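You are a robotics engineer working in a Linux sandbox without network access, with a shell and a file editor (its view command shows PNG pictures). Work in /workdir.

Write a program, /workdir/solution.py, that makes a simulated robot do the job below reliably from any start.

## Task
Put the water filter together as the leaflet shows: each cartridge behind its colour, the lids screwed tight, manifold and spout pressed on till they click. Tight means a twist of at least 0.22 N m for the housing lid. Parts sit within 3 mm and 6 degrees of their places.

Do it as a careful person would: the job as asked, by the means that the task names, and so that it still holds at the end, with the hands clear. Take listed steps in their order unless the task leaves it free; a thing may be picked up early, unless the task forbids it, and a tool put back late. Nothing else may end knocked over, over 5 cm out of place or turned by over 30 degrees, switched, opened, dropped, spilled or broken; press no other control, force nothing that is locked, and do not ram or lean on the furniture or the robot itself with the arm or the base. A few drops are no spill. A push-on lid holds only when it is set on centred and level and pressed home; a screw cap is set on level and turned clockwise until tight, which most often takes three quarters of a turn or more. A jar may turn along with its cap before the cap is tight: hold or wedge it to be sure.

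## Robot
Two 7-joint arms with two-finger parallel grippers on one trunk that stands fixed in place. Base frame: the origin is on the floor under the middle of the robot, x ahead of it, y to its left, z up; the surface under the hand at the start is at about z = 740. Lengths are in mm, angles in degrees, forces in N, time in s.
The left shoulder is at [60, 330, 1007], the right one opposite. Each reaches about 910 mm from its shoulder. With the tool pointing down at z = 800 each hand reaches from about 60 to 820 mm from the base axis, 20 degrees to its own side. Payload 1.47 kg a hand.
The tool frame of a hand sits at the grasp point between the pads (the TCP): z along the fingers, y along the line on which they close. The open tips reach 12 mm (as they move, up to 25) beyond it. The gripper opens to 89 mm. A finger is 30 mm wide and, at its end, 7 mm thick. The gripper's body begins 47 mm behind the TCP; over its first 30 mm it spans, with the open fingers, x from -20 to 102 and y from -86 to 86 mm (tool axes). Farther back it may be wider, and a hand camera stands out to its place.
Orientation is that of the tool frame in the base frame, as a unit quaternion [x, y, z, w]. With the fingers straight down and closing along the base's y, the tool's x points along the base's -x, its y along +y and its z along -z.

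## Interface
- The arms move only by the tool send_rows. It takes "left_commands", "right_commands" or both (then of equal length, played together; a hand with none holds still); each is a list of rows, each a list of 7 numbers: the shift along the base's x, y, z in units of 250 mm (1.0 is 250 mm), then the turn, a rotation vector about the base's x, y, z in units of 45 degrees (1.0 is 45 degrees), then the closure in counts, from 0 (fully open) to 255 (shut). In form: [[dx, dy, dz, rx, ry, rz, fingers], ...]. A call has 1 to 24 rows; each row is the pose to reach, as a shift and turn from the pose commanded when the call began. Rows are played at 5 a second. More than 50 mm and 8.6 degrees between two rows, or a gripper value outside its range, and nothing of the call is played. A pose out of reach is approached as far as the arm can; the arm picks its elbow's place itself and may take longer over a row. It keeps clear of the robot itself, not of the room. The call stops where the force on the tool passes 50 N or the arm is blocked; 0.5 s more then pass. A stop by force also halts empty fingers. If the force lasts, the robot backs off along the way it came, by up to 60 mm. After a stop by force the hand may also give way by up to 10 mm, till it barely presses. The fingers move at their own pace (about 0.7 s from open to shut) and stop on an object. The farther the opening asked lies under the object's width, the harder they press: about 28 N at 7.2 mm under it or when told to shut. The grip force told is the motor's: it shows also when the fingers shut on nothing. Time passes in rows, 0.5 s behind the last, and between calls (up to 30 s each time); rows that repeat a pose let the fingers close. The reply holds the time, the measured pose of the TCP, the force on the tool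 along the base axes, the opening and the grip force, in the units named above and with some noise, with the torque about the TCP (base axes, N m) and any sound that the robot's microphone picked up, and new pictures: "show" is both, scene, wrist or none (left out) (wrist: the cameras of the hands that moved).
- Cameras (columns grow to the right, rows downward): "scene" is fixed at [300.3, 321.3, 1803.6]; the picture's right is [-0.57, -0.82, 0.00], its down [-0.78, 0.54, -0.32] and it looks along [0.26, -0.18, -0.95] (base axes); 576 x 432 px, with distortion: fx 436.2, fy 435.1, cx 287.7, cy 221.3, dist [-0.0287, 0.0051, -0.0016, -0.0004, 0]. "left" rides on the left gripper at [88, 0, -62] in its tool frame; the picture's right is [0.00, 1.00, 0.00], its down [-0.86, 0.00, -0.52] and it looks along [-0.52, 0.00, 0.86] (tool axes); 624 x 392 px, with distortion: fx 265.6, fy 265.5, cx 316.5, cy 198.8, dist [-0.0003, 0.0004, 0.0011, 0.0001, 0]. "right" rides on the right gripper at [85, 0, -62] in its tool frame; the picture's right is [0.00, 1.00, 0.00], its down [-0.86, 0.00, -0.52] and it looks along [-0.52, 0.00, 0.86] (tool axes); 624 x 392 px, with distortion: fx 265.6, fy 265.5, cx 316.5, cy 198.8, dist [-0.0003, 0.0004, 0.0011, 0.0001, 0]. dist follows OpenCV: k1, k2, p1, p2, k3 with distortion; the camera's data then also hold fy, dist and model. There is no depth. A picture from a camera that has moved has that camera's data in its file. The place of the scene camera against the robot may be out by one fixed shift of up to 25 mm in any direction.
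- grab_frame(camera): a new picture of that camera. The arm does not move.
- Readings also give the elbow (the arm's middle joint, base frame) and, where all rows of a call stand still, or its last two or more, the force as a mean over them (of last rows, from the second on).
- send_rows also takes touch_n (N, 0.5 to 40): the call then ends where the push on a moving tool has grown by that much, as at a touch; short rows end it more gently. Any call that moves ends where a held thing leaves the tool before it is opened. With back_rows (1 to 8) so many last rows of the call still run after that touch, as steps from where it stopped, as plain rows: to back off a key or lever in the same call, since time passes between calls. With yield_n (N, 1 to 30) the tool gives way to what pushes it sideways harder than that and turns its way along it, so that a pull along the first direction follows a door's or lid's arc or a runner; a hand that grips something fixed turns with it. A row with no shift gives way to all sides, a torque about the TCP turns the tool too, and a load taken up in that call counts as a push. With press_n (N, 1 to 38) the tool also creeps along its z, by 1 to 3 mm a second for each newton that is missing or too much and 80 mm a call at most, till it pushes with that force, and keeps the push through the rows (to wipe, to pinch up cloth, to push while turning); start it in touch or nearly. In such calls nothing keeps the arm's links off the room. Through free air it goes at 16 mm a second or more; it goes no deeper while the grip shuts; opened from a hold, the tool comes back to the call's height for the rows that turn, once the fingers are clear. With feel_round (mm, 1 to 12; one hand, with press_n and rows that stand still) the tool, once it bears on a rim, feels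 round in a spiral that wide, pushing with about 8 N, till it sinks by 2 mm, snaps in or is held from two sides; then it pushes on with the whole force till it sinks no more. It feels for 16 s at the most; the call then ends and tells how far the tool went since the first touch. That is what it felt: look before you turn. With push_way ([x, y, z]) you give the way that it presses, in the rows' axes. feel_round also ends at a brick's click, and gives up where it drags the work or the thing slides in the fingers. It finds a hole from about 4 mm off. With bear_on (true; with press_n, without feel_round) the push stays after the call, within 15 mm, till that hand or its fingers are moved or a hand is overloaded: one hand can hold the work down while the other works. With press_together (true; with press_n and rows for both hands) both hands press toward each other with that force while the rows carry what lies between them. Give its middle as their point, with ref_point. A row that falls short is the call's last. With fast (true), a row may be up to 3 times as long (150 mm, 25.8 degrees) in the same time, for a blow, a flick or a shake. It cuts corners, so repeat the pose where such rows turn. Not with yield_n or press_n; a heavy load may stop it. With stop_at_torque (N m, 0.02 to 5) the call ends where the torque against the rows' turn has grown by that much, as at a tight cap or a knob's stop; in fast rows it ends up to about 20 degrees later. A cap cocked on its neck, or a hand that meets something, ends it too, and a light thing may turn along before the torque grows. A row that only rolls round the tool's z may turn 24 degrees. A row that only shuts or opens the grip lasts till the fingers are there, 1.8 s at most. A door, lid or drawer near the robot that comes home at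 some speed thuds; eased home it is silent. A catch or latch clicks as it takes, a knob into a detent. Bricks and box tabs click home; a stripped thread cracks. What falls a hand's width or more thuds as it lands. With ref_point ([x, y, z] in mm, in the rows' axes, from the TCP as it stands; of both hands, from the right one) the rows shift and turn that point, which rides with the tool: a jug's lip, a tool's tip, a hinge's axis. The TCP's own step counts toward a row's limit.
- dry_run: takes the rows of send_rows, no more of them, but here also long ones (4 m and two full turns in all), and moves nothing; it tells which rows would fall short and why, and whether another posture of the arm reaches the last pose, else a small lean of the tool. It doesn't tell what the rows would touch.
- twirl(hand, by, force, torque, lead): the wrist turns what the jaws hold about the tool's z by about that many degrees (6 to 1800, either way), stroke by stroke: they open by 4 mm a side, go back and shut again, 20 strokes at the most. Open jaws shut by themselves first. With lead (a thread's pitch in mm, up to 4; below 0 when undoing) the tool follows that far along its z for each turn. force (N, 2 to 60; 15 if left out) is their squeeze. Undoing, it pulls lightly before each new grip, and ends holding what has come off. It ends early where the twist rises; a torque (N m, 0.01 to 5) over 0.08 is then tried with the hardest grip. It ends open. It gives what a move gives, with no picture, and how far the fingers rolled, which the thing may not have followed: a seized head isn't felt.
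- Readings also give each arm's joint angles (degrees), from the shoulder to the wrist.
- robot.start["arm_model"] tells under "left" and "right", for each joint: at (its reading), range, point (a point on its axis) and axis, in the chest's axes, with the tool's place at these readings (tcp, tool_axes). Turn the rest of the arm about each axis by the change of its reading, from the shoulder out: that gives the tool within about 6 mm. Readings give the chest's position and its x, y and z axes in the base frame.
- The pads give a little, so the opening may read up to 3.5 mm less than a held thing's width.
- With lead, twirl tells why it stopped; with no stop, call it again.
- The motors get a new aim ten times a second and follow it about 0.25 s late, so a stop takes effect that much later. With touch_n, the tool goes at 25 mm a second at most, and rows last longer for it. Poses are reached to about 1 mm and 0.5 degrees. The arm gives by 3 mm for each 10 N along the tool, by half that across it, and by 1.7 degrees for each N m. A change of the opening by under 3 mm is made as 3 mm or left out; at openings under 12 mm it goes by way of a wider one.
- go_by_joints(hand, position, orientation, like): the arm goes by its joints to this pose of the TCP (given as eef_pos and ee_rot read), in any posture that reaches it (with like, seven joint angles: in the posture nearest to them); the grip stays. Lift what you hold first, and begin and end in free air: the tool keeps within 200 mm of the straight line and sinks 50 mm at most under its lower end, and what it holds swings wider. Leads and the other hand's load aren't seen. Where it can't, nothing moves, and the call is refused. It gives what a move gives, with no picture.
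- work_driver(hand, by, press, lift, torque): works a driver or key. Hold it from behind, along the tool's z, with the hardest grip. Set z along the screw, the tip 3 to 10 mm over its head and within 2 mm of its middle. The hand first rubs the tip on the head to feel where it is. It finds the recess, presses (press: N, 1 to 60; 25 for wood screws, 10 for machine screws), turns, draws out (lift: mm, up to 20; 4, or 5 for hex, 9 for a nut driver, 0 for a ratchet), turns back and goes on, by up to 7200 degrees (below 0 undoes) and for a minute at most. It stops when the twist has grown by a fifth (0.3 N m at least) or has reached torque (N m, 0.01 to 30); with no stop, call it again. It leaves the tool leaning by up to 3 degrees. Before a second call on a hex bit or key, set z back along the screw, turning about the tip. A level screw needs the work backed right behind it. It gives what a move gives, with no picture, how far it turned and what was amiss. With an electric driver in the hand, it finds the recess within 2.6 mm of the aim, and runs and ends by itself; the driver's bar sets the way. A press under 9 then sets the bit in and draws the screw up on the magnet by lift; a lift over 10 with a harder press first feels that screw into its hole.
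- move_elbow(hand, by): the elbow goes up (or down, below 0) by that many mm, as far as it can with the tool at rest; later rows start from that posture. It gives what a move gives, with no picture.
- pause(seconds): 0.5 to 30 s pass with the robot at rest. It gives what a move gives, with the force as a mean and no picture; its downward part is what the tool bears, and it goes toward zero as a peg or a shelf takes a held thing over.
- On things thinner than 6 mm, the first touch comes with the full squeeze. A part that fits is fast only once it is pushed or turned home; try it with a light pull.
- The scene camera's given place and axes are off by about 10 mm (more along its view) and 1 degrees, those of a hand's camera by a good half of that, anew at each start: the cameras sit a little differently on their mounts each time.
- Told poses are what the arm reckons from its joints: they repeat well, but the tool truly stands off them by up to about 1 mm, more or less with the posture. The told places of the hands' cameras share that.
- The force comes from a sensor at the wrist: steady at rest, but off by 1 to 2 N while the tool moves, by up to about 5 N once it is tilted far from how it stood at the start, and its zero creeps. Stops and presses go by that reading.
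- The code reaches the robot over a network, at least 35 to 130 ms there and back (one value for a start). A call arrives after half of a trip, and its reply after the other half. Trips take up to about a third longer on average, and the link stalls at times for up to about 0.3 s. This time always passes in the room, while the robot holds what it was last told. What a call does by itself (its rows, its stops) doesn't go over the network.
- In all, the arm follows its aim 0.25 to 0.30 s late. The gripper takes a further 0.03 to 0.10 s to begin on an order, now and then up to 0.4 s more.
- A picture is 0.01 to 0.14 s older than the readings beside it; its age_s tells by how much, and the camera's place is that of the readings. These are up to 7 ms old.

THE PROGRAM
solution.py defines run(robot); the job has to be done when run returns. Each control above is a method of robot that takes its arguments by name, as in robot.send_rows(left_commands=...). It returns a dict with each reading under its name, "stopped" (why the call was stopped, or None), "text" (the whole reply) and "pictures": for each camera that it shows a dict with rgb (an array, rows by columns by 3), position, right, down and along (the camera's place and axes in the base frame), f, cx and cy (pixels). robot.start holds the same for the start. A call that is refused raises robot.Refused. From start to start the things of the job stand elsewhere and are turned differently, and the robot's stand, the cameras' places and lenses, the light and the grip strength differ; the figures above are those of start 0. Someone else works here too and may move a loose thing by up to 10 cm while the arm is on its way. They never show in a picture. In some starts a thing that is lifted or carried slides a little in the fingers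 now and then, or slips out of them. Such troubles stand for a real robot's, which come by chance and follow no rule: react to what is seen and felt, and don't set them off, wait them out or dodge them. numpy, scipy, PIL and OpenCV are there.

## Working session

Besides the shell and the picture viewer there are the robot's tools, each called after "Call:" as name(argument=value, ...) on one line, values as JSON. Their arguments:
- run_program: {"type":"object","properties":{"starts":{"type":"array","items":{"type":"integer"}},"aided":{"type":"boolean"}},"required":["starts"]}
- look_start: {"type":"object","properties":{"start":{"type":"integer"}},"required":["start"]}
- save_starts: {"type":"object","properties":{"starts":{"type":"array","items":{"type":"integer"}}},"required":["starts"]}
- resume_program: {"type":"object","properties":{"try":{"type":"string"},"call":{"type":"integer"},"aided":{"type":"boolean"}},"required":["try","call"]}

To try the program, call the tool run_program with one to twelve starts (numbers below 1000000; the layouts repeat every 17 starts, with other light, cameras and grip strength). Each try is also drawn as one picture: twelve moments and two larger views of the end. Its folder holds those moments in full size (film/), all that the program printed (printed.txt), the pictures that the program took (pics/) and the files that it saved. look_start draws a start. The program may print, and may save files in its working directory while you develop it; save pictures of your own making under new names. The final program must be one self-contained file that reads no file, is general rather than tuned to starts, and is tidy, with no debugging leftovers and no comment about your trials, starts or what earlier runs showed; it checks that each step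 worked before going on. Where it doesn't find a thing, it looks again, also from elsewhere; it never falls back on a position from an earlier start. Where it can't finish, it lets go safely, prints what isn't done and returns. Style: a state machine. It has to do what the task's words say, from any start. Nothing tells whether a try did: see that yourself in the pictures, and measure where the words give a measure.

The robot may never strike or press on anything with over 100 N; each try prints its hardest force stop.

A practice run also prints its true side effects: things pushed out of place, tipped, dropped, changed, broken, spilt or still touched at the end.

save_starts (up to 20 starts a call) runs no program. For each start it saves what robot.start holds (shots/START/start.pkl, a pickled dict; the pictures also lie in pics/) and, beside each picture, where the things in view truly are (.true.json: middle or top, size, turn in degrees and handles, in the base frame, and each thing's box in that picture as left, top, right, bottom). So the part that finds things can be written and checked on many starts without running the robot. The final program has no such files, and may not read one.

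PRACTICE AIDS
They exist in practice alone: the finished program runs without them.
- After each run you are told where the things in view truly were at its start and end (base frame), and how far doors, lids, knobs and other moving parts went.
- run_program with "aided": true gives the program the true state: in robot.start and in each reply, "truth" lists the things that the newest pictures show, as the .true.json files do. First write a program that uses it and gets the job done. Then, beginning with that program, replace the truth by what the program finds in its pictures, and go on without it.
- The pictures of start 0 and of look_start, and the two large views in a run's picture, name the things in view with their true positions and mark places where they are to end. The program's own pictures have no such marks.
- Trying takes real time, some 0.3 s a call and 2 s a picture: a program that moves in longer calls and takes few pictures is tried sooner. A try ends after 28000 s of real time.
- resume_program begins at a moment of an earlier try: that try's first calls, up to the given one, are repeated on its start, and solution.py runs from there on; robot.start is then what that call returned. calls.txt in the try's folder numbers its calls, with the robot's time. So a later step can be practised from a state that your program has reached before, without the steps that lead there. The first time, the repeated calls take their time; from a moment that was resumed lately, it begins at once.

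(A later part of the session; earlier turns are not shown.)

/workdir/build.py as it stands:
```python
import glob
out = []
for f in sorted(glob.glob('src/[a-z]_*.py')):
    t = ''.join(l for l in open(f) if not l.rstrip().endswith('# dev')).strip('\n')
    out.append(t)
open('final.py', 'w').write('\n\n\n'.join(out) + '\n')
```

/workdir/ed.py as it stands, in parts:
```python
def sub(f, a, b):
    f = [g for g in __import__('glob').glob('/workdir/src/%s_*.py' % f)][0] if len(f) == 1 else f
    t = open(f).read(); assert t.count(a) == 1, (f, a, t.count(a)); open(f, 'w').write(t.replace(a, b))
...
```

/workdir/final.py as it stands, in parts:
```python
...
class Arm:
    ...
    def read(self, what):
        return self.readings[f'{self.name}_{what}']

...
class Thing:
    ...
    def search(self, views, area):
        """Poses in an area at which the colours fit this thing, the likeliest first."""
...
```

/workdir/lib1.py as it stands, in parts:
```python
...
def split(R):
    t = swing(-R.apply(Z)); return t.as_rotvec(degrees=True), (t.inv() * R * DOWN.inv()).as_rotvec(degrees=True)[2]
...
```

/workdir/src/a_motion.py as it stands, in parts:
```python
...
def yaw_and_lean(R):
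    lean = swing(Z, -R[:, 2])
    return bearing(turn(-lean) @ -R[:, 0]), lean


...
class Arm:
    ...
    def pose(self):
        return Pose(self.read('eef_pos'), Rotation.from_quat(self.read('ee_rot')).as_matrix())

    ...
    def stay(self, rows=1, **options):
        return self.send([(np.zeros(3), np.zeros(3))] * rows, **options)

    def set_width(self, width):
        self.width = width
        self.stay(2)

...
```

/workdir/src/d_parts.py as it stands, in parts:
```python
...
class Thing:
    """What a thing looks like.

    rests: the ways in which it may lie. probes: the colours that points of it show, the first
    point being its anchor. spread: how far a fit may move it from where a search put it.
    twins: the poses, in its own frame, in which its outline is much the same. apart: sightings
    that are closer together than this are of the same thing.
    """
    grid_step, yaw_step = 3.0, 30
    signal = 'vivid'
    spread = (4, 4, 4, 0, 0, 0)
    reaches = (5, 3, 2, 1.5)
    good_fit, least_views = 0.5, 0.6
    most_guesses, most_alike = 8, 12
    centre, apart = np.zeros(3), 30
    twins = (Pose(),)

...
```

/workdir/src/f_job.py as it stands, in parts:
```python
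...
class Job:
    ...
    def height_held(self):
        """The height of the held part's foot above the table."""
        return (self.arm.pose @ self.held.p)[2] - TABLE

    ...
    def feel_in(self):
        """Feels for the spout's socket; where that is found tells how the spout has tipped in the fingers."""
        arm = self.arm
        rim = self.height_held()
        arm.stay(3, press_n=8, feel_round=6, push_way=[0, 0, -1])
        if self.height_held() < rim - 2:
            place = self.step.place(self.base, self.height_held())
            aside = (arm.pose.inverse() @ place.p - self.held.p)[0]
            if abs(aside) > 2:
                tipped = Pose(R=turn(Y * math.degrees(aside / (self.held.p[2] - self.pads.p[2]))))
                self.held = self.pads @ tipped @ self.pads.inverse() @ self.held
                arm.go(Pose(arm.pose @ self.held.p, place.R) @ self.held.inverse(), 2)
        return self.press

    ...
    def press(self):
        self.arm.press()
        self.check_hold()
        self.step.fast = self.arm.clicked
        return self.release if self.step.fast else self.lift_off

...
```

```bash
cd /workdir && python - <<'E'
from ed import sub
sub('src/f_job.py', '''        """Feels for the spout's socket; where that is found tells how the spout has tipped in the fingers."""
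        arm = self.arm
        rim = self.height_held()
        arm.stay(3, press_n=8, feel_round=6, push_way=[0, 0, -1])
''', '''        """Feels for the spout's socket; where that is found tells how the spout has tipped in the fingers.

        A straight push comes first, since feeling round inside the socket would spin the spout.
        """
        arm = self.arm
        rim = self.height_held()
        arm.stay(6, press_n=8, push_way=[0, 0, -1])
        if self.height_held() > rim - 2:
            arm.stay(3, press_n=8, feel_round=6, push_way=[0, 0, -1])
''')
sub('src/d_parts.py', """    twins: the poses, in its own frame, in which its outline is much the same. apart: sightings
    that are closer together than this are of the same thing.
""", """    twins: the poses, in its own frame, in which its outline is much the same. apart: sightings
    that are closer together than this are of the same thing. least_views: in how many pictures,
    on average, the points of a probe have to be in sight to count in full.
""")
E
cat > solution.py <<'E'
import sys; sys.path.insert(0,'/workdir')
from src.f_job import *
np.set_printoptions(suppress=True, linewidth=200, precision=1)
def run(robot):
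    a = Arm(robot, 'right', dict(robot.start)); a.width = 0
    def show(tag, r=None):
        T = robot.grab_frame(camera='scene').get('truth') or []
        print(tag, r and r['time'], a.pose.p, round(yaw_and_lean(a.pose.R)[0], 1), a.force, r and r['stopped'], r and r.get('heard'), [(t['name'][-5:], t['centre'], t['yaw'], t['tilt']) for t in T if 'spout' in t['name'] or 'base' in t['name']])
    show('start'); z = a.pose.p[2]
    show('pushed', a.stay(6, press_n=8, push_way=[0, 0, -1]))
    if a.pose.p[2] > z - 2:
        show('felt', a.stay(3, press_n=8, feel_round=6, push_way=[0, 0, -1]))
    a.press(); print(a.clicked)
    a.set_width(32); show('end')
E
for s in 122 ; do python - runs/090_start$s <<'E'
import sys
T=[(int(l.split()[0]),float(l.split()[1])) for l in open(sys.argv[1]+'/calls.txt')]
print(sys.argv[1], [(b[0],round(b[1]-a[1],1)) for a,b in zip(T[-28:],T[-27:]) if b[1]-a[1]>2.5])
E
done
```

```text
runs/090_start122 [(422, 5.0), (429, 4.2), (431, 8.2), (441, 5.1), (446, 4.0)]
```

Call:
resume_program(try="090_start127", call=503, aided=true)

```text
start 127: the program ran to its end; ended at 1020 s after 10 calls; force stops 0; side effects: none; picture: runs/095_start127/film.png
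truly, at the start (base frame, mm): water filter base middle [631.0, 99.0, 817.0], turned -94.0 degrees; sediment cartridge middle [730.0, 445.0, 796.0], turned 35.0 degrees; sealing ring middle [845.0, 398.0, 751.0], turned 77.0 degrees; carbon cartridge middle [745.0, 327.0, 796.0], turned -90.0 degrees; sealing ring middle [829.0, 500.0, 754.0], turned -73.0 degrees; mineral cartridge middle [700.0, 640.0, 790.0], turned -36.0 degrees; sealing ring middle [717.0, 516.0, 754.0], turned 79.0 degrees; housing lid middle [588.0, -132.0, 772.0], turned -86.0 degrees; housing lid middle [594.0, -215.0, 772.0], turned -86.0 degrees; housing lid middle [599.0, -297.0, 772.0], turned -86.0 degrees; pipe manifold middle [683.0, -209.0, 767.0], turned -86.0 degrees; swivel spout middle [758.0, -200.0, 795.0], turned -176.0 degrees
truly, at the end (base frame, mm): water filter base middle [629.0, 100.0, 817.0], turned -94.0 degrees; sediment cartridge middle [645.0, 204.0, 820.0], turned 11.0 degrees; sealing ring middle [641.0, 119.0, 837.0], turned 22.0 degrees; carbon cartridge middle [640.0, 119.0, 820.0], turned -102.0 degrees; sealing ring middle [634.0, 35.0, 837.0], turned 167.0 degrees; mineral cartridge middle [634.0, 34.0, 820.0], turned -86.0 degrees; sealing ring middle [645.0, 203.0, 837.0], turned 31.0 degrees; housing lid middle [646.0, 204.0, 866.0], turned 59.0 degrees; housing lid middle [640.0, 119.0, 866.0], turned -17.0 degrees; housing lid middle [633.0, 34.0, 866.0], turned 113.0 degrees; pipe manifold middle [638.0, 89.0, 902.0], turned -94.0 degrees; swivel spout middle [596.0, -22.0, 959.0], turned -96.0 degrees; filter lid tray middle [668.0, -210.0, 758.0], turned -86.0 degrees; water filter leaflet middle [970.0, 82.0, 873.0], turned -87.0 degrees
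start None [628.  -26.5 990.9] 175.5 [-1.1  0.4 -0.2] None None [(' base', [629.0, 100.0, 817.0], -94.0, 0), ('spout', [595.0, -22.0, 968.0], -96.0, 2)]
pushed 1013.6 [628.1 -26.8 981.8] 175.5 [-3.3 -0.8  7.4] None None [(' base', [629.0, 100.0, 817.0], -94.0, 0), ('spout', [595.0, -22.0, 959.0], -96.0, 2)]
True
end None [629.  -26.9 980.2] 175.3 [-0.9  0.3 -0.1] None None [(' base', [629.0, 100.0, 817.0], -94.0, 0), ('spout', [596.0, -22.0, 959.0], -96.0, 0)]
```

Call:
resume_program(try="090_start122", call=430, aided=true)

```text
start 122: the program ran to its end; ended at 889 s after 13 calls; force stops 0; side effects: none; picture: runs/096_start122/film.png
truly, at the start (base frame, mm): water filter base middle [572.0, 160.0, 817.0], turned -94.0 degrees; sediment cartridge middle [632.0, 481.0, 796.0], turned -70.0 degrees; sealing ring middle [636.0, 635.0, 742.0], turned 162.0 degrees; carbon cartridge middle [628.0, 365.0, 796.0], turned 31.0 degrees; sealing ring middle [763.0, 517.0, 742.0], turned -45.0 degrees; mineral cartridge middle [645.0, 543.0, 796.0], turned -90.0 degrees; sealing ring middle [501.0, 584.0, 758.0], turned -178.0 degrees; housing lid middle [489.0, -89.0, 772.0], turned 84.0 degrees; housing lid middle [507.0, -166.0, 772.0], turned -89.0 degrees; housing lid middle [509.0, -249.0, 772.0], turned -89.0 degrees; pipe manifold middle [597.0, -164.0, 767.0], turned -89.0 degrees; swivel spout middle [672.0, -159.0, 795.0], turned -179.0 degrees; filter lid tray middle [582.0, -164.0, 758.0], turned -89.0 degrees
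truly, at the end (base frame, mm): water filter base middle [569.0, 160.0, 817.0], turned -95.0 degrees; sediment cartridge middle [588.0, 262.0, 820.0], turned -94.0 degrees; sealing ring middle [588.0, 263.0, 837.0], turned 128.0 degrees; carbon cartridge middle [580.0, 179.0, 820.0], turned 8.0 degrees; sealing ring middle [573.0, 93.0, 837.0], turned 151.0 degrees; mineral cartridge middle [573.0, 93.0, 820.0], turned -146.0 degrees; sealing ring middle [580.0, 179.0, 837.0], turned 29.0 degrees; housing lid middle [588.0, 263.0, 866.0], turned -115.0 degrees; housing lid middle [580.0, 179.0, 866.0], turned 57.0 degrees; housing lid middle [573.0, 94.0, 866.0], turned 115.0 degrees; pipe manifold middle [578.0, 149.0, 902.0], turned -95.0 degrees; swivel spout middle [535.0, 37.0, 959.0], turned -95.0 degrees; filter lid tray middle [582.0, -164.0, 758.0], turned -89.0 degrees; water filter leaflet middle [869.0, 178.0, 873.0], turned -96.0 degrees; cartridge tray middle [585.0, 460.0, 748.0], turned -90.0 degrees
start None [568.6  34.6 995. ] 175.6 [0.1 0.  0.5] None None [(' base', [569.0, 160.0, 817.0], -95.0, 0), ('spout', [536.0, 37.0, 970.0], -94.0, 3)]
pushed 874.9 [568.5  34.6 994.9] 175.5 [-2.4 -2.   8.1] None None [(' base', [569.0, 160.0, 817.0], -95.0, 0), ('spout', [536.0, 37.0, 970.0], -94.0, 3)]
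felt 881.5 [564.3  35.  982.8] 175.0 [ 0.  -0.5  1.3] stopped in row 3 (right hand): it sank and bears again, or is held from two sides; the commanded pose is now the measured one None [(' base', [569.0, 160.0, 817.0], -95.0, 0), ('spout', [532.0, 38.0, 958.0], -95.0, 3)]
True
end None [566.4  33.3 980.2] 174.8 [ 0.  -0.1 -0.1] None None [(' base', [569.0, 160.0, 817.0], -95.0, 0), ('spout', [535.0, 37.0, 959.0], -95.0, 0)]
```

```bash
cd /workdir && python build.py && cp final.py solution.py && cp -r src tmp/src_097 && diff fallback_090.py solution.py; awk 'length>120' solution.py | wc -l; python - <<'E'
import ast,re,collections
s=open('solution.py').read(); t=ast.parse(s)
words=collections.Counter(re.findall(r'[A-Za-z_]\w*',s))
names={n.name for n in ast.walk(t) if isinstance(n,(ast.FunctionDef,ast.ClassDef))}|{n.id for n in ast.walk(t) if isinstance(n,ast.Name) and isinstance(n.ctx,ast.Store)}|{n.attr for n in ast.walk(t) if isinstance(n,ast.Attribute) and isinstance(n.ctx,ast.Store)}|{a.asname or a.name for n in ast.walk(t) if isinstance(n,(ast.Import,ast.ImportFrom)) for a in n.names}
print('used once:',[n for n in names if words[n]<2 and not n.startswith('__')])
print([l.strip() for l in s.split('\n') if re.search(r'open\(|pickle|truth|print\(|imwrite|\btrial|start \d',l)])
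E
```

```text
627c627,628
<     that are closer together than this are of the same thing.
---
>     that are closer together than this are of the same thing. least_views: in how many pictures,
>     on average, the points of a probe have to be in sight to count in full.
1963c1964,1967
<         """Feels for the spout's socket; where that is found tells how the spout has tipped in the fingers."""
---
>         """Feels for the spout's socket; where that is found tells how the spout has tipped in the fingers.
> 
>         A straight push comes first, since feeling round inside the socket would spin the spout.
>         """
1966c1970,1972
<         arm.stay(3, press_n=8, feel_round=6, push_way=[0, 0, -1])
---
>         arm.stay(6, press_n=8, push_way=[0, 0, -1])
>         if self.height_held() > rim - 2:
>             arm.stay(3, press_n=8, feel_round=6, push_way=[0, 0, -1])
0
used once: []
["print(f'{self.step}: {trouble}')", "print('Not done: ' + ', '.join(undone) if undone else 'The water filter is put together.')"]
```

Call:
run_program(starts=[133,134,135,136,137,138,139,140,141,142,143,144])

```text
start 133: the program ran to its end; ended at 930 s after 467 calls; force stops 0; side effects: none; picture: runs/097_start133/film.png
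truly, at the start (base frame, mm): water filter base middle [526.0, 10.0, 817.0], turned -88.0 degrees; sediment cartridge middle [577.0, 308.0, 796.0], turned 31.0 degrees; sealing ring middle [390.0, 373.0, 754.0], turned 84.0 degrees; carbon cartridge middle [595.0, 227.0, 796.0], turned -90.0 degrees; sealing ring middle [469.0, 356.0, 755.0], turned -157.0 degrees; mineral cartridge middle [526.0, 527.0, 790.0], turned -96.0 degrees; sealing ring middle [390.0, 134.0, 742.0], turned 137.0 degrees; housing lid middle [450.0, -222.0, 772.0], turned -95.0 degrees; housing lid middle [443.0, -305.0, 772.0], turned -95.0 degrees; housing lid middle [450.0, -392.0, 772.0], turned 81.0 degrees; pipe manifold middle [533.0, -312.0, 767.0], turned -95.0 degrees; swivel spout middle [608.0, -314.0, 795.0], turned 176.0 degrees; cartridge tray middle [535.0, 310.0, 748.0], turned -90.0 degrees; filter lid tray middle [518.0, -311.0, 758.0], turned -95.0 degrees
truly, at the end (base frame, mm): water filter base middle [526.0, 10.0, 817.0], turned -89.0 degrees; sediment cartridge middle [533.0, 115.0, 820.0], turned 13.0 degrees; sealing ring middle [534.0, 30.0, 837.0], turned -99.0 degrees; carbon cartridge middle [534.0, 31.0, 820.0], turned -111.0 degrees; sealing ring middle [536.0, -56.0, 837.0], turned 111.0 degrees; mineral cartridge middle [535.0, -55.0, 820.0], turned -153.0 degrees; housing lid middle [536.0, -55.0, 866.0], turned 86.0 degrees; housing lid middle [532.0, 115.0, 866.0], turned 120.0 degrees; housing lid middle [534.0, 30.0, 866.0], turned -65.0 degrees; pipe manifold middle [535.0, 0.0, 902.0], turned -89.0 degrees; swivel spout middle [504.0, -116.0, 959.0], turned -87.0 degrees; filter lid tray middle [519.0, -311.0, 758.0], turned -94.0 degrees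; cartridge tray middle [535.0, 310.0, 748.0], turned -90.0 degrees
The water filter is put together.

start 134: the program ran to its end; ended at 998 s after 484 calls; force stops 0; side effects: none; picture: runs/097_start134/film.png
truly, at the start (base frame, mm): water filter base middle [561.0, 197.0, 817.0], turned -93.0 degrees; sediment cartridge middle [627.0, 541.0, 796.0], turned -81.0 degrees; sealing ring middle [513.0, 658.0, 753.0], turned 134.0 degrees; carbon cartridge middle [629.0, 443.0, 796.0], turned 92.0 degrees; sealing ring middle [499.0, 500.0, 755.0], turned 13.0 degrees; mineral cartridge middle [645.0, 593.0, 796.0], turned -90.0 degrees; sealing ring middle [432.0, 353.0, 742.0], turned 158.0 degrees; housing lid middle [536.0, -13.0, 772.0], turned 121.0 degrees; housing lid middle [510.0, -110.0, 772.0], turned -90.0 degrees; housing lid middle [534.0, -198.0, 772.0], turned 127.0 degrees; pipe manifold middle [600.0, -110.0, 767.0], turned -90.0 degrees; swivel spout middle [675.0, -106.0, 795.0], turned -180.0 degrees; filter lid tray middle [585.0, -110.0, 758.0], turned -90.0 degrees; cartridge tray middle [585.0, 510.0, 748.0], turned -90.0 degrees; water filter leaflet middle [859.0, 223.0, 873.0], turned -90.0 degrees
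truly, at the end (base frame, mm): water filter base middle [561.0, 196.0, 817.0], turned -93.0 degrees; sediment cartridge middle [576.0, 300.0, 820.0], turned -110.0 degrees; sealing ring middle [572.0, 215.0, 837.0], turned 68.0 degrees; carbon cartridge middle [572.0, 216.0, 820.0], turned 67.0 degrees; sealing ring middle [566.0, 132.0, 837.0], turned -85.0 degrees; sealing ring middle [577.0, 300.0, 837.0], turned 159.0 degrees; housing lid middle [576.0, 301.0, 866.0], turned -51.0 degrees; housing lid middle [571.0, 216.0, 866.0], turned 119.0 degrees; housing lid middle [566.0, 131.0, 866.0], turned -57.0 degrees; pipe manifold middle [569.0, 186.0, 902.0], turned -93.0 degrees; swivel spout middle [529.0, 73.0, 959.0], turned -92.0 degrees; cartridge tray middle [585.0, 510.0, 748.0], turned -90.0 degrees
The water filter is put together.

start 135: the program ran to its end; ended at 938 s after 485 calls; force stops 0; side effects: none; picture: runs/097_start135/film.png
truly, at the start (base frame, mm): water filter base middle [497.0, 112.0, 817.0], turned -90.0 degrees; sediment cartridge middle [595.0, 410.0, 796.0], turned -90.0 degrees; sealing ring middle [490.0, 571.0, 751.0], turned -61.0 degrees; carbon cartridge middle [614.0, 305.0, 796.0], turned 123.0 degrees; sealing ring middle [444.0, 413.0, 754.0], turned -129.0 degrees; mineral cartridge middle [614.0, 461.0, 796.0], turned -96.0 degrees; sealing ring middle [623.0, 180.0, 742.0], turned 117.0 degrees; housing lid middle [455.0, -105.0, 772.0], turned -92.0 degrees; housing lid middle [453.0, -188.0, 772.0], turned -92.0 degrees; housing lid middle [451.0, -271.0, 772.0], turned -92.0 degrees; pipe manifold middle [543.0, -191.0, 767.0], turned -92.0 degrees; swivel spout middle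 [618.0, -189.0, 795.0], turned 179.0 degrees; filter lid tray middle [528.0, -190.0, 758.0], turned -92.0 degrees; cartridge tray middle [535.0, 410.0, 748.0], turned -90.0 degrees
truly, at the end (base frame, mm): water filter base middle [496.0, 112.0, 817.0], turned -91.0 degrees; sealing ring middle [507.0, 217.0, 837.0], turned -118.0 degrees; carbon cartridge middle [505.0, 133.0, 820.0], turned 104.0 degrees; sealing ring middle [504.0, 48.0, 837.0], turned 134.0 degrees; mineral cartridge middle [504.0, 47.0, 820.0], turned -136.0 degrees; sealing ring middle [505.0, 131.0, 837.0], turned 79.0 degrees; housing lid middle [504.0, 47.0, 866.0], turned 83.0 degrees; housing lid middle [505.0, 132.0, 866.0], turned 131.0 degrees; housing lid middle [507.0, 217.0, 866.0], turned 128.0 degrees; pipe manifold middle [505.0, 102.0, 902.0], turned -91.0 degrees; swivel spout middle [469.0, -13.0, 959.0], turned -89.0 degrees; cartridge tray middle [535.0, 410.0, 748.0], turned -90.0 degrees
sealing ring on housing 3: it is not where it was seen
sealing ring on housing 3: it is not where it was seen
The water filter is put together.

start 136: the program ran to its end; ended at 964 s after 477 calls; force stops 0; side effects: none; picture: runs/097_start136/film.png
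truly, at the start (base frame, mm): water filter base middle [575.0, 155.0, 817.0], turned -92.0 degrees; sediment cartridge middle [714.0, 459.0, 796.0], turned 179.0 degrees; sealing ring middle [535.0, 516.0, 753.0], turned -47.0 degrees; carbon cartridge middle [695.0, 377.0, 796.0], turned -90.0 degrees; sealing ring middle [491.0, 352.0, 754.0], turned 102.0 degrees; mineral cartridge middle [698.0, 625.0, 790.0], turned -11.0 degrees; sealing ring middle [600.0, 359.0, 753.0], turned -48.0 degrees; housing lid middle [560.0, -77.0, 772.0], turned -90.0 degrees; housing lid middle [560.0, -160.0, 772.0], turned -90.0 degrees; housing lid middle [560.0, -243.0, 772.0], turned -90.0 degrees; pipe manifold middle [650.0, -160.0, 767.0], turned -90.0 degrees; swivel spout middle [725.0, -156.0, 795.0], turned -180.0 degrees; filter lid tray middle [635.0, -160.0, 758.0], turned -90.0 degrees
truly, at the end (base frame, mm): water filter base middle [575.0, 155.0, 817.0], turned -90.0 degrees; sediment cartridge middle [585.0, 260.0, 820.0], turned 159.0 degrees; sealing ring middle [583.0, 175.0, 837.0], turned -114.0 degrees; carbon cartridge middle [584.0, 174.0, 820.0], turned -122.0 degrees; sealing ring middle [584.0, 260.0, 837.0], turned 44.0 degrees; mineral cartridge middle [583.0, 89.0, 820.0], turned -61.0 degrees; sealing ring middle [584.0, 89.0, 837.0], turned 53.0 degrees; housing lid middle [585.0, 260.0, 866.0], turned 65.0 degrees; housing lid middle [584.0, 175.0, 866.0], turned 51.0 degrees; housing lid middle [583.0, 90.0, 866.0], turned 116.0 degrees; pipe manifold middle [584.0, 145.0, 902.0], turned -91.0 degrees; swivel spout middle [549.0, 30.0, 959.0], turned -91.0 degrees; cartridge tray middle [635.0, 460.0, 748.0], turned -90.0 degrees
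The water filter is put together.

start 137: the program ran to its end; ended at 1161 s after 622 calls; force stops 1, the hardest at 52 N; side effects: wf lid2 on the floor; picture: runs/097_start137/film.png
truly, at the start (base frame, mm): water filter base middle [570.0, -1.0, 817.0], turned -82.0 degrees; sediment cartridge middle [645.0, 310.0, 796.0], turned -90.0 degrees; sealing ring middle [442.0, 142.0, 742.0], turned 10.0 degrees; carbon cartridge middle [645.0, 227.0, 796.0], turned -90.0 degrees; sealing ring middle [714.0, 402.0, 758.0], turned -147.0 degrees; mineral cartridge middle [645.0, 393.0, 796.0], turned -90.0 degrees; sealing ring middle [617.0, 479.0, 742.0], turned 16.0 degrees; housing lid middle [483.0, -229.0, 772.0], turned -88.0 degrees; housing lid middle [486.0, -312.0, 772.0], turned -88.0 degrees; housing lid middle [489.0, -395.0, 772.0], turned -88.0 degrees; pipe manifold middle [576.0, -308.0, 767.0], turned -88.0 degrees; swivel spout middle [651.0, -301.0, 795.0], turned -178.0 degrees; filter lid tray middle [561.0, -309.0, 758.0], turned -88.0 degrees
truly, at the end (base frame, mm): water filter base middle [528.0, -144.0, 817.0], turned -82.0 degrees; carbon cartridge middle [534.0, -122.0, 820.0], turned -104.0 degrees; sealing ring middle [547.0, -207.0, 837.0], turned 173.0 degrees; mineral cartridge middle [547.0, -208.0, 820.0], turned -131.0 degrees; sealing ring middle [535.0, -123.0, 837.0], turned -8.0 degrees; housing lid middle [535.0, -123.0, 874.0], turned -113.0 degrees; housing lid middle [523.0, -39.0, 866.0], turned 139.0 degrees; housing lid middle [463.0, -353.0, 28.0], turned -54.0 degrees; pipe manifold middle [565.0, -418.0, 767.0], turned -82.0 degrees; swivel spout middle [637.0, -407.0,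 795.0], turned -170.0 degrees; filter lid tray middle [550.0, -423.0, 758.0], turned -82.0 degrees
sealing ring on housing 3: the fingers did not close on it
lid on housing 2: it is not in its place
lid on housing 2: the arm did not get through
lid on housing 2: the arm did not get through
lid on housing 2: the arm did not get through
lid on housing 2: the arm did not get through
lid on housing 2: the arm did not get through
lid on housing 2: the arm did not get through
lid on housing 2: the arm did not get through
lid on housing 2: the arm did not get through
lid on housing 2: the arm did not get through
lid on housing 2: the arm did not get through
lid on housing 2: the arm did not get through
lid on housing 2: the arm did not get through
Not done: lid on housing 2, lid on housing 3, manifold, spout

start 138: the program ran to its end; ended at 1109 s after 512 calls; force stops 0; side effects: none; picture: runs/097_start138/film.png
truly, at the start (base frame, mm): water filter base middle [499.0, 55.0, 817.0], turned -91.0 degrees; sediment cartridge middle [595.0, 360.0, 796.0], turned -90.0 degrees; sealing ring middle [660.0, 496.0, 753.0], turned -169.0 degrees; carbon cartridge middle [605.0, 295.0, 796.0], turned 25.0 degrees; sealing ring middle [393.0, 414.0, 755.0], turned -104.0 degrees; mineral cartridge middle [595.0, 443.0, 796.0], turned -90.0 degrees; sealing ring middle [630.0, 213.0, 753.0], turned 170.0 degrees; housing lid middle [460.0, -177.0, 772.0], turned -90.0 degrees; housing lid middle [460.0, -260.0, 772.0], turned -90.0 degrees; housing lid middle [474.0, -354.0, 772.0], turned 149.0 degrees; pipe manifold middle [550.0, -260.0, 767.0], turned -90.0 degrees; swivel spout middle [625.0, -256.0, 795.0], turned -180.0 degrees; filter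 lid tray middle [535.0, -260.0, 758.0], turned -90.0 degrees; cartridge tray middle [535.0, 360.0, 748.0], turned -90.0 degrees
truly, at the end (base frame, mm): water filter base middle [501.0, 56.0, 817.0], turned -94.0 degrees; sediment cartridge middle [517.0, 161.0, 820.0], turned -126.0 degrees; sealing ring middle [504.0, -9.0, 837.0], turned 42.0 degrees; carbon cartridge middle [511.0, 74.0, 820.0], turned -12.0 degrees; sealing ring middle [518.0, 161.0, 837.0], turned 171.0 degrees; mineral cartridge middle [505.0, -9.0, 820.0], turned -145.0 degrees; sealing ring middle [511.0, 76.0, 837.0], turned 84.0 degrees; housing lid middle [505.0, -10.0, 866.0], turned 86.0 degrees; housing lid middle [518.0, 160.0, 866.0], turned 116.0 degrees; housing lid middle [511.0, 75.0, 866.0], turned 4.0 degrees; pipe manifold middle [509.0, 45.0, 902.0], turned -94.0 degrees; swivel spout middle [467.0, -67.0, 959.0], turned -93.0 degrees; cartridge tray middle [535.0, 360.0, 748.0], turned -90.0 degrees
manifold: it slipped out of the fingers
The water filter is put together.

start 139: the program ran to its end; ended at 886 s after 441 calls; force stops 0; side effects: none; picture: runs/097_start139/film.png
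truly, at the start (base frame, mm): water filter base middle [572.0, 160.0, 817.0], turned -94.0 degrees; sediment cartridge middle [632.0, 481.0, 796.0], turned -70.0 degrees; sealing ring middle [636.0, 635.0, 742.0], turned 162.0 degrees; carbon cartridge middle [628.0, 365.0, 796.0], turned 31.0 degrees; sealing ring middle [763.0, 517.0, 742.0], turned -45.0 degrees; mineral cartridge middle [645.0, 543.0, 796.0], turned -90.0 degrees; sealing ring middle [501.0, 584.0, 758.0], turned -178.0 degrees; housing lid middle [489.0, -89.0, 772.0], turned 84.0 degrees; housing lid middle [507.0, -166.0, 772.0], turned -89.0 degrees; housing lid middle [509.0, -249.0, 772.0], turned -89.0 degrees; pipe manifold middle [597.0, -164.0, 767.0], turned -89.0 degrees; swivel spout middle [672.0, -159.0, 795.0], turned -179.0 degrees; cartridge tray middle [585.0, 460.0, 748.0], turned -90.0 degrees; filter lid tray middle [582.0, -164.0, 758.0], turned -89.0 degrees
truly, at the end (base frame, mm): water filter base middle [569.0, 160.0, 817.0], turned -96.0 degrees; sediment cartridge middle [587.0, 265.0, 820.0], turned -98.0 degrees; sealing ring middle [580.0, 178.0, 837.0], turned 117.0 degrees; carbon cartridge middle [580.0, 179.0, 820.0], turned 12.0 degrees; sealing ring middle [572.0, 94.0, 837.0], turned 152.0 degrees; mineral cartridge middle [572.0, 96.0, 820.0], turned -148.0 degrees; sealing ring middle [589.0, 263.0, 837.0], turned 38.0 degrees; housing lid middle [588.0, 264.0, 866.0], turned -138.0 degrees; housing lid middle [580.0, 179.0, 866.0], turned 56.0 degrees; housing lid middle [572.0, 95.0, 866.0], turned 111.0 degrees; pipe manifold middle [577.0, 150.0, 902.0], turned -96.0 degrees; swivel spout middle [533.0, 38.0, 959.0], turned -96.0 degrees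; cartridge tray middle [585.0, 460.0, 748.0], turned -90.0 degrees
The water filter is put together.

start 140: the program ran to its end; ended at 934 s after 464 calls; force stops 0; side effects: none; picture: runs/097_start140/film.png
truly, at the start (base frame, mm): water filter base middle [574.0, 50.0, 817.0], turned -97.0 degrees; sediment cartridge middle [629.0, 342.0, 796.0], turned -115.0 degrees; sealing ring middle [544.0, 525.0, 742.0], turned -15.0 degrees; carbon cartridge middle [642.0, 247.0, 796.0], turned 162.0 degrees; sealing ring middle [429.0, 348.0, 757.0], turned -29.0 degrees; mineral cartridge middle [630.0, 438.0, 796.0], turned -91.0 degrees; sealing ring middle [734.0, 340.0, 742.0], turned 173.0 degrees; housing lid middle [506.0, -179.0, 772.0], turned -91.0 degrees; housing lid middle [504.0, -262.0, 772.0], turned -91.0 degrees; housing lid middle [503.0, -345.0, 772.0], turned -91.0 degrees; pipe manifold middle [594.0, -264.0, 767.0], turned -91.0 degrees; swivel spout middle [669.0, -262.0, 795.0], turned 179.0 degrees; filter lid tray middle [579.0, -263.0, 758.0], turned -91.0 degrees; cartridge tray middle [568.0, 357.0, 748.0], turned -91.0 degrees
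truly, at the end (base frame, mm): water filter base middle [573.0, 50.0, 817.0], turned -97.0 degrees; sediment cartridge middle [596.0, 152.0, 820.0], turned -132.0 degrees; sealing ring middle [595.0, 152.0, 837.0], turned -62.0 degrees; carbon cartridge middle [584.0, 70.0, 820.0], turned 137.0 degrees; sealing ring middle [574.0, -15.0, 837.0], turned -114.0 degrees; mineral cartridge middle [574.0, -15.0, 820.0], turned -136.0 degrees; sealing ring middle [585.0, 70.0, 837.0], turned 23.0 degrees; housing lid middle [595.0, 153.0, 866.0], turned 53.0 degrees; housing lid middle [574.0, -16.0, 866.0], turned 109.0 degrees; housing lid middle [585.0, 69.0, 866.0], turned 114.0 degrees; pipe manifold middle [581.0, 39.0, 902.0], turned -97.0 degrees; swivel spout middle [534.0, -71.0, 959.0], turned -97.0 degrees; cartridge tray middle [568.0, 357.0, 748.0], turned -91.0 degrees
The water filter is put together.

start 141: the program ran to its end; ended at 985 s after 484 calls; force stops 0; side effects: none; picture: runs/097_start141/film.png
truly, at the start (base frame, mm): water filter base middle [557.0, 190.0, 817.0], turned -88.0 degrees; sediment cartridge middle [649.0, 499.0, 796.0], turned -135.0 degrees; sealing ring middle [574.0, 603.0, 753.0], turned 101.0 degrees; carbon cartridge middle [645.0, 427.0, 796.0], turned -90.0 degrees; sealing ring middle [433.0, 354.0, 751.0], turned 50.0 degrees; mineral cartridge middle [645.0, 593.0, 796.0], turned -90.0 degrees; sealing ring middle [519.0, 692.0, 742.0], turned -172.0 degrees; housing lid middle [511.0, -8.0, 772.0], turned -20.0 degrees; housing lid middle [510.0, -110.0, 772.0], turned -90.0 degrees; housing lid middle [495.0, -212.0, 772.0], turned 2.0 degrees; pipe manifold middle [600.0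, -110.0, 767.0], turned -90.0 degrees; swivel spout middle [675.0, -106.0, 795.0], turned -180.0 degrees; filter lid tray middle [585.0, -110.0, 758.0], turned -90.0 degrees; cartridge tray middle [585.0, 510.0, 748.0], turned -90.0 degrees
truly, at the end (base frame, mm): water filter base middle [557.0, 190.0, 817.0], turned -88.0 degrees; sediment cartridge middle [562.0, 295.0, 820.0], turned -153.0 degrees; sealing ring middle [568.0, 125.0, 837.0], turned 27.0 degrees; carbon cartridge middle [565.0, 209.0, 820.0], turned -118.0 degrees; sealing ring middle [562.0, 296.0, 837.0], turned 38.0 degrees; mineral cartridge middle [569.0, 125.0, 820.0], turned -140.0 degrees; sealing ring middle [565.0, 211.0, 837.0], turned 136.0 degrees; housing lid middle [562.0, 295.0, 866.0], turned 135.0 degrees; housing lid middle [565.0, 210.0, 866.0], turned 114.0 degrees; housing lid middle [568.0, 126.0, 866.0], turned -179.0 degrees; pipe manifold middle [566.0, 180.0, 902.0], turned -88.0 degrees; swivel spout middle [537.0, 66.0, 959.0], turned -90.0 degrees; cartridge tray middle [585.0, 510.0, 748.0], turned -90.0 degrees
spout: something came up with it
The water filter is put together.

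start 142: the program ran to its end; ended at 821 s after 451 calls; force stops 0; side effects: none; picture: runs/097_start142/film.png
truly, at the start (base frame, mm): water filter base middle [452.0, 198.0, 817.0], turned -91.0 degrees; sediment cartridge middle [545.0, 510.0, 796.0], turned -90.0 degrees; sealing ring middle [472.0, 658.0, 753.0], turned 77.0 degrees; carbon cartridge middle [563.0, 410.0, 796.0], turned 134.0 degrees; sealing ring middle [340.0, 274.0, 742.0], turned 12.0 degrees; mineral cartridge middle [545.0, 593.0, 796.0], turned -90.0 degrees; sealing ring middle [487.0, 420.0, 748.0], turned 75.0 degrees; housing lid middle [437.0, -30.0, 772.0], turned -115.0 degrees; housing lid middle [410.0, -110.0, 772.0], turned -90.0 degrees; housing lid middle [410.0, -193.0, 772.0], turned -90.0 degrees; pipe manifold middle [500.0, -110.0, 767.0], turned -90.0 degrees; swivel spout middle [575.0, -106.0, 795.0], turned -180.0 degrees; filter lid tray middle [485.0, -110.0, 758.0], turned -90.0 degrees; cartridge tray middle [485.0, 510.0, 748.0], turned -90.0 degrees; water filter leaflet middle [769.0, 227.0, 873.0], turned -91.0 degrees
truly, at the end (base frame, mm): water filter base middle [452.0, 198.0, 817.0], turned -91.0 degrees; sediment cartridge middle [464.0, 302.0, 820.0], turned -123.0 degrees; sealing ring middle [463.0, 303.0, 837.0], turned 23.0 degrees; carbon cartridge middle [462.0, 218.0, 820.0], turned 104.0 degrees; sealing ring middle [461.0, 218.0, 837.0], turned 5.0 degrees; mineral cartridge middle [459.0, 133.0, 820.0], turned -149.0 degrees; sealing ring middle [460.0, 232.0, 859.0], turned 22.0 degrees; housing lid middle [437.0, -30.0, 772.0], turned -115.0 degrees; housing lid middle [410.0, -110.0, 772.0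], turned -90.0 degrees; housing lid middle [410.0, -193.0, 772.0], turned -90.0 degrees; pipe manifold middle [500.0, -110.0, 767.0], turned -90.0 degrees; swivel spout middle [575.0, -106.0, 795.0], turned -180.0 degrees; cartridge tray middle [485.0, 510.0, 748.0], turned -90.0 degrees
sealing ring on housing 2: it slipped out of the fingers
sealing ring on housing 3: it slipped out of the fingers
sealing ring on housing 3: it is nowhere to be seen
sealing ring on housing 3: it is nowhere to be seen
sealing ring on housing 3: it is nowhere to be seen
sealing ring on housing 3: it is nowhere to be seen
sealing ring on housing 3: it is nowhere to be seen
sealing ring on housing 3: it is nowhere to be seen
Not done: sealing ring on housing 3, lid on housing 1, lid on housing 2, lid on housing 3, manifold, spout

start 143: the program ran to its end; ended at 1057 s after 510 calls; force stops 0; side effects: none; picture: runs/097_start143/film.png
truly, at the start (base frame, mm): water filter base middle [576.0, 38.0, 817.0], turned -91.0 degrees; sediment cartridge middle [645.0, 360.0, 796.0], turned -90.0 degrees; sealing ring middle [434.0, 292.0, 752.0], turned 74.0 degrees; carbon cartridge middle [662.0, 253.0, 796.0], turned 45.0 degrees; sealing ring middle [477.0, 441.0, 754.0], turned 48.0 degrees; mineral cartridge middle [646.0, 413.0, 796.0], turned 18.0 degrees; sealing ring middle [724.0, 355.0, 757.0], turned -155.0 degrees; housing lid middle [513.0, -163.0, 772.0], turned -63.0 degrees; housing lid middle [510.0, -260.0, 772.0], turned -90.0 degrees; housing lid middle [510.0, -343.0, 772.0], turned -90.0 degrees; pipe manifold middle [600.0, -260.0, 767.0], turned -90.0 degrees; swivel spout middle [675.0, -256.0, 795.0], turned -180.0 degrees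; filter lid tray middle [585.0, -260.0, 758.0], turned -90.0 degrees; cartridge tray middle [585.0, 360.0, 748.0], turned -90.0 degrees
truly, at the end (base frame, mm): water filter base middle [572.0, 39.0, 817.0], turned -91.0 degrees; sediment cartridge middle [583.0, 143.0, 820.0], turned -143.0 degrees; sealing ring middle [582.0, 143.0, 837.0], turned -88.0 degrees; carbon cartridge middle [582.0, 59.0, 820.0], turned 26.0 degrees; sealing ring middle [581.0, 57.0, 837.0], turned -38.0 degrees; mineral cartridge middle [581.0, -27.0, 820.0], turned -23.0 degrees; sealing ring middle [580.0, -27.0, 837.0], turned -161.0 degrees; housing lid middle [580.0, -27.0, 866.0], turned 171.0 degrees; housing lid middle [581.0, 58.0, 866.0], turned 115.0 degrees; housing lid middle [583.0, 143.0, 866.0], turned 179.0 degrees; pipe manifold middle [581.0, 28.0, 902.0], turned -91.0 degrees; swivel spout middle [546.0, -86.0, 959.0], turned -91.0 degrees; cartridge tray middle [585.0, 360.0, 748.0], turned -90.0 degrees
The water filter is put together.

start 144: the program ran to its end; ended at 1030 s after 502 calls; force stops 0; side effects: none; picture: runs/097_start144/film.png
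truly, at the start (base frame, mm): water filter base middle [631.0, 99.0, 817.0], turned -94.0 degrees; sediment cartridge middle [730.0, 445.0, 796.0], turned 35.0 degrees; sealing ring middle [845.0, 398.0, 751.0], turned 77.0 degrees; carbon cartridge middle [745.0, 327.0, 796.0], turned -90.0 degrees; sealing ring middle [829.0, 500.0, 754.0], turned -73.0 degrees; mineral cartridge middle [700.0, 640.0, 790.0], turned -36.0 degrees; sealing ring middle [717.0, 516.0, 754.0], turned 79.0 degrees; housing lid middle [588.0, -132.0, 772.0], turned -86.0 degrees; housing lid middle [594.0, -215.0, 772.0], turned -86.0 degrees; housing lid middle [599.0, -297.0, 772.0], turned -86.0 degrees; pipe manifold middle [683.0, -209.0, 767.0], turned -86.0 degrees; swivel spout middle [758.0, -200.0, 795.0], turned -176.0 degrees; cartridge tray middle [685.0, 410.0, 748.0], turned -90.0 degrees; filter lid tray middle [668.0, -210.0, 758.0], turned -86.0 degrees
truly, at the end (base frame, mm): water filter base middle [630.0, 100.0, 817.0], turned -93.0 degrees; sediment cartridge middle [644.0, 205.0, 820.0], turned 13.0 degrees; sealing ring middle [639.0, 120.0, 837.0], turned -35.0 degrees; carbon cartridge middle [639.0, 118.0, 820.0], turned -103.0 degrees; sealing ring middle [635.0, 33.0, 837.0], turned -158.0 degrees; mineral cartridge middle [635.0, 35.0, 820.0], turned -90.0 degrees; sealing ring middle [645.0, 204.0, 837.0], turned 34.0 degrees; housing lid middle [645.0, 204.0, 866.0], turned 58.0 degrees; housing lid middle [640.0, 119.0, 866.0], turned -20.0 degrees; housing lid middle [635.0, 34.0, 866.0], turned 113.0 degrees; pipe manifold middle [638.0, 89.0, 902.0], turned -94.0 degrees; swivel spout middle [598.0, -23.0, 959.0], turned -94.0 degrees
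The water filter is put together.
```

View /workdir/runs/097_start137/film.png

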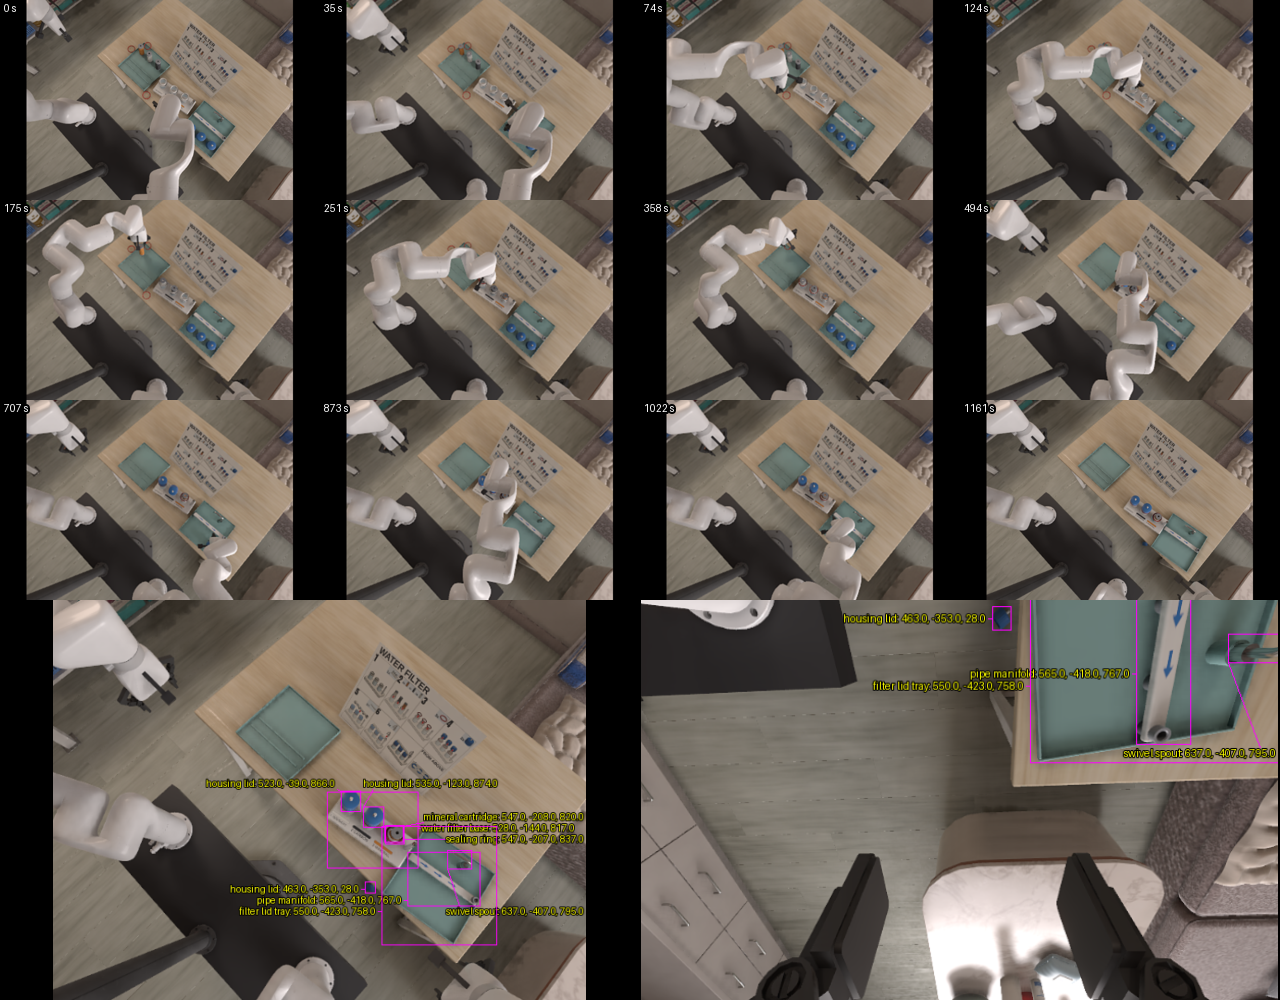

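```bash
cd /workdir && cat runs/097_start137/calls.txt | awk '$1>=330' | awk '{printf "%s %s %s; ", $1,$2,($4=="send_rows"?"":$4)} END{print ""}' | cut -c1-4200; ls runs/097_start137/pics | grep png | tr '\n' ' '; ls runs/097_start137/film
```

```text
330 616.0 ; 331 618.0 ; 332 618.9 ; 333 619.8 ; 334 622.2 ; 335 623.1 ; 336 624.3 ; 337 625.2 ; 338 626.9 ; 339 627.7 ; 340 629.4 ; 341 630.2 ; 342 632.0 ; 343 632.8 ; 344 634.7 ; 345 635.6 ; 346 637.1 ; 347 638.0 ; 348 639.3 ; 349 640.1 ; 350 641.3 ; 351 643.5 ; 352 645.0 ; 353 645.9 ; 354 647.5 ; 355 648.4 ; 356 650.4 ; 357 651.2 ; 358 653.1 ; 359 653.9 ; 360 655.5 ; 361 656.4 ; 362 657.6 ; 363 658.5 ; 364 662.3 ; 365 666.0 ; 366 666.9 ; 367 670.5 ; 368 671.3 ; 369 674.8 ; 370 675.7 ; 371 679.0 ; 372 679.9 ; 373 686.3 ; 374 687.5 ; 375 689.9 ; 376 690.7 ; 377 691.9 ; 378 694.0 ; 379 694.8 ; 380 696.1 ; 381 697.0 ; 382 697.9 ; 383 698.7 ; 384 699.6 ; 385 703.2 ; 386 705.2 ; 387 706.5 ; 388 708.4 ; 389 709.2 ; 390 714.3 ; 391 715.6 ; 392 717.9 ; 393 723.0 ; 394 726.5 ; 395 727.8 ; 396 728.6 ; 397 731.3 ; 398 732.1 ; 399 733.5 ; 400 735.6 ; 401 736.4 ; 402 738.0 ; 403 738.8 ; 404 739.7 ; 405 740.5 ; 406 741.4 ; 407 745.1 ; 408 746.9 ; 409 748.1 ; 410 750.0 ; 411 751.0 ; 412 755.9 ; 413 758.2 ; 414 763.3 ; 415 766.7 ; 416 768.4 ; 417 769.4 ; 418 772.3 ; 419 773.2 ; 420 774.3 ; 421 776.4 ; 422 777.2 ; 423 778.5 ; 424 779.4 ; 425 780.3 ; 426 781.1 ; 427 782.0 ; 428 785.6 ; 429 787.1 ; 430 788.4 ; 431 790.2 ; 432 791.1 ; 433 796.0 ; 434 798.3 ; 435 803.4 ; 436 806.9 ; 437 808.1 ; 438 809.0 ; 439 811.5 ; 440 812.4 ; 441 813.8 ; 442 815.8 ; 443 816.7 ; 444 818.0 ; 445 818.8 ; 446 822.5 ; 447 824.3 ; 448 825.6 ; 449 827.4 ; 450 828.3 ; 451 833.2 ; 452 835.5 ; 453 840.6 ; 454 844.1 ; 455 845.3 ; 456 846.3 ; 457 849.4 ; 458 850.2 ;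 459 851.4 ; 460 853.5 ; 461 854.3 ; 462 855.6 ; 463 856.5 ; 464 857.4 ; 465 858.2 ; 466 859.1 ; 467 862.7 ; 468 864.2 ; 469 865.4 ; 470 867.3 ; 471 868.2 ; 472 873.1 ; 473 875.3 ; 474 880.5 ; 475 883.9 ; 476 885.2 ; 477 886.1 ; 478 888.6 ; 479 889.5 ; 480 890.8 ; 481 892.9 ; 482 893.8 ; 483 895.1 ; 484 895.9 ; 485 896.8 ; 486 900.4 ; 487 901.9 ; 488 903.1 ; 489 905.0 ; 490 905.9 ; 491 910.8 ; 492 913.0 ; 493 918.1 ; 494 921.6 ; 495 922.8 ; 496 923.7 ; 497 926.7 ; 498 927.5 ; 499 928.7 ; 500 930.8 ; 501 931.6 ; 502 932.9 ; 503 933.9 ; 504 934.7 ; 505 935.6 ; 506 936.5 ; 507 940.1 ; 508 941.9 ; 509 943.2 ; 510 945.0 ; 511 945.9 ; 512 950.8 ; 513 953.1 ; 514 958.2 ; 515 961.7 ; 516 962.9 ; 517 963.8 ; 518 966.3 ; 519 967.2 ; 520 968.5 ; 521 970.6 ; 522 971.5 ; 523 972.8 ; 524 973.6 ; 525 977.3 ; 526 979.1 ; 527 980.4 ; 528 982.2 ; 529 983.3 ; 530 988.2 ; 531 990.5 ; 532 995.7 ; 533 999.1 ; 534 1000.4 ; 535 1001.2 ; 536 1004.2 ; 537 1005.7 go_by_joints; 538 1007.5 ; 539 1008.4 ; 540 1009.6 ; 541 1011.6 ; 542 1012.5 ; 543 1013.8 ; 544 1014.6 ; 545 1015.5 ; 546 1016.4 ; 547 1017.2 ; 548 1020.9 ; 549 1022.1 ; 550 1023.4 ; 551 1025.3 ; 552 1026.1 ; 553 1031.0 ; 554 1033.3 ; 555 1038.5 ; 556 1042.0 ; 557 1043.2 ; 558 1044.1 ; 559 1046.6 ; 560 1047.4 ; 561 1048.8 ; 562 1050.8 ; 563 1051.7 ; 564 1053.0 ; 565 1053.8 ; 566 1054.7 ; 567 1055.6 ; 568 1056.4 ; 569 1060.1 ; 570 1061.9 ; 571 1063.1 ; 572 1065.0 ; 573 1065.8 ; 574 1070.8 ; 575 1073.0 ; 576 1078.1 ; 577 1079.2 ; 578 1082.7 ; 579 1084.3 ; 580 1085.2 ; 581 1088.1 ; 582 1089.0 ; 583 1090.2 ; 584 1092.5 ; 585 1093.3 ; 586 1094.6 ; 587 1095.5 ; 588 1096.3 ; 589 1097.2 ; 590 1098.0 ; 591 1101.7 ; 592 1103.1 ; 593 1104.4 ; 594 1106.2 ; 595 1107.1 ; 596 1112.0 ; 597 1114.3 ; 598 1119.4 ; 599 1122.8 ; 600 1124.1 ; 601 1125.0 ; 602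 1127.5 ; 603 1128.3 ; 604 1129.7 ; 605 1131.7 ; 606 1132.6 ; 607 1133.9 ; 608 1134.8 ; 609 1135.6 ; 610 1136.5 ; 611 1137.3 ; 612 1141.0 ; 613 1142.8 ; 614 1144.0 ; 615 1145.9 ; 616 1146.8 ; 617 1151.7 ; 618 1155.1 ; 619 1156.2 ; 620 1157.4 ; 621 1158.3 ; 622 1161.4 ; 
000_left.png 000_right.png 000_scene.png 006_right.png 008_right.png 010_right.png 013_right.png 016_right.png 020_right.png 024_right.png 027_right.png 033_left.png 036_left.png 038_left.png 041_left.png 045_left.png 049_left.png 052_left.png 057_left.png 060_left.png 072_left.png 085_left.png 087_left.png 090_left.png 093_left.png 104_left.png 117_left.png 119_left.png 122_left.png 125_left.png 139_left.png 151_left.png 153_left.png 156_left.png 158_left.png 162_left.png 178_left.png 180_left.png 190_left.png 192_left.png 208_left.png 210_left.png 212_left.png 214_left.png 218_left.png 229_left.png 232_left.png 242_left.png 244_left.png 246_left.png 248_left.png 252_left.png 265_left.png 268_left.png 271_left.png 286_left.png 289_left.png 301_left.png 303_left.png 313_left.png 315_left.png 321_right.png 324_right.png 338_right.png 352_right.png 354_right.png 358_right.png 361_right.png 374_right.png 376_right.png 385_right.png 387_right.png 389_right.png 392_right.png 394_right.png 396_right.png 400_right.png 402_right.png 404_right.png 406_right.png 408_right.png 410_right.png 413_left.png 416_left.png 418_left.png 420_left.png 424_right.png 427_right.png 447_right.png 450_right.png 469_right.png 472_right.png 491_right.png 494_right.png 510_right.png 513_right.png 532_right.png 535_right.png 552_right.png 555_right.png 573_right.png 577_right.png 594_right.png 597_right.png 616_right.png 619_right.png 639_right.png 642_right.png 660_right.png 663_right.png 00_0s.png
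01_35s.png
02_74s.png
03_124s.png
04_175s.png
05_251s.png
06_358s.png
07_494s.png
08_707s.png
09_873s.png
10_1022s.png
11_1161s.png
```

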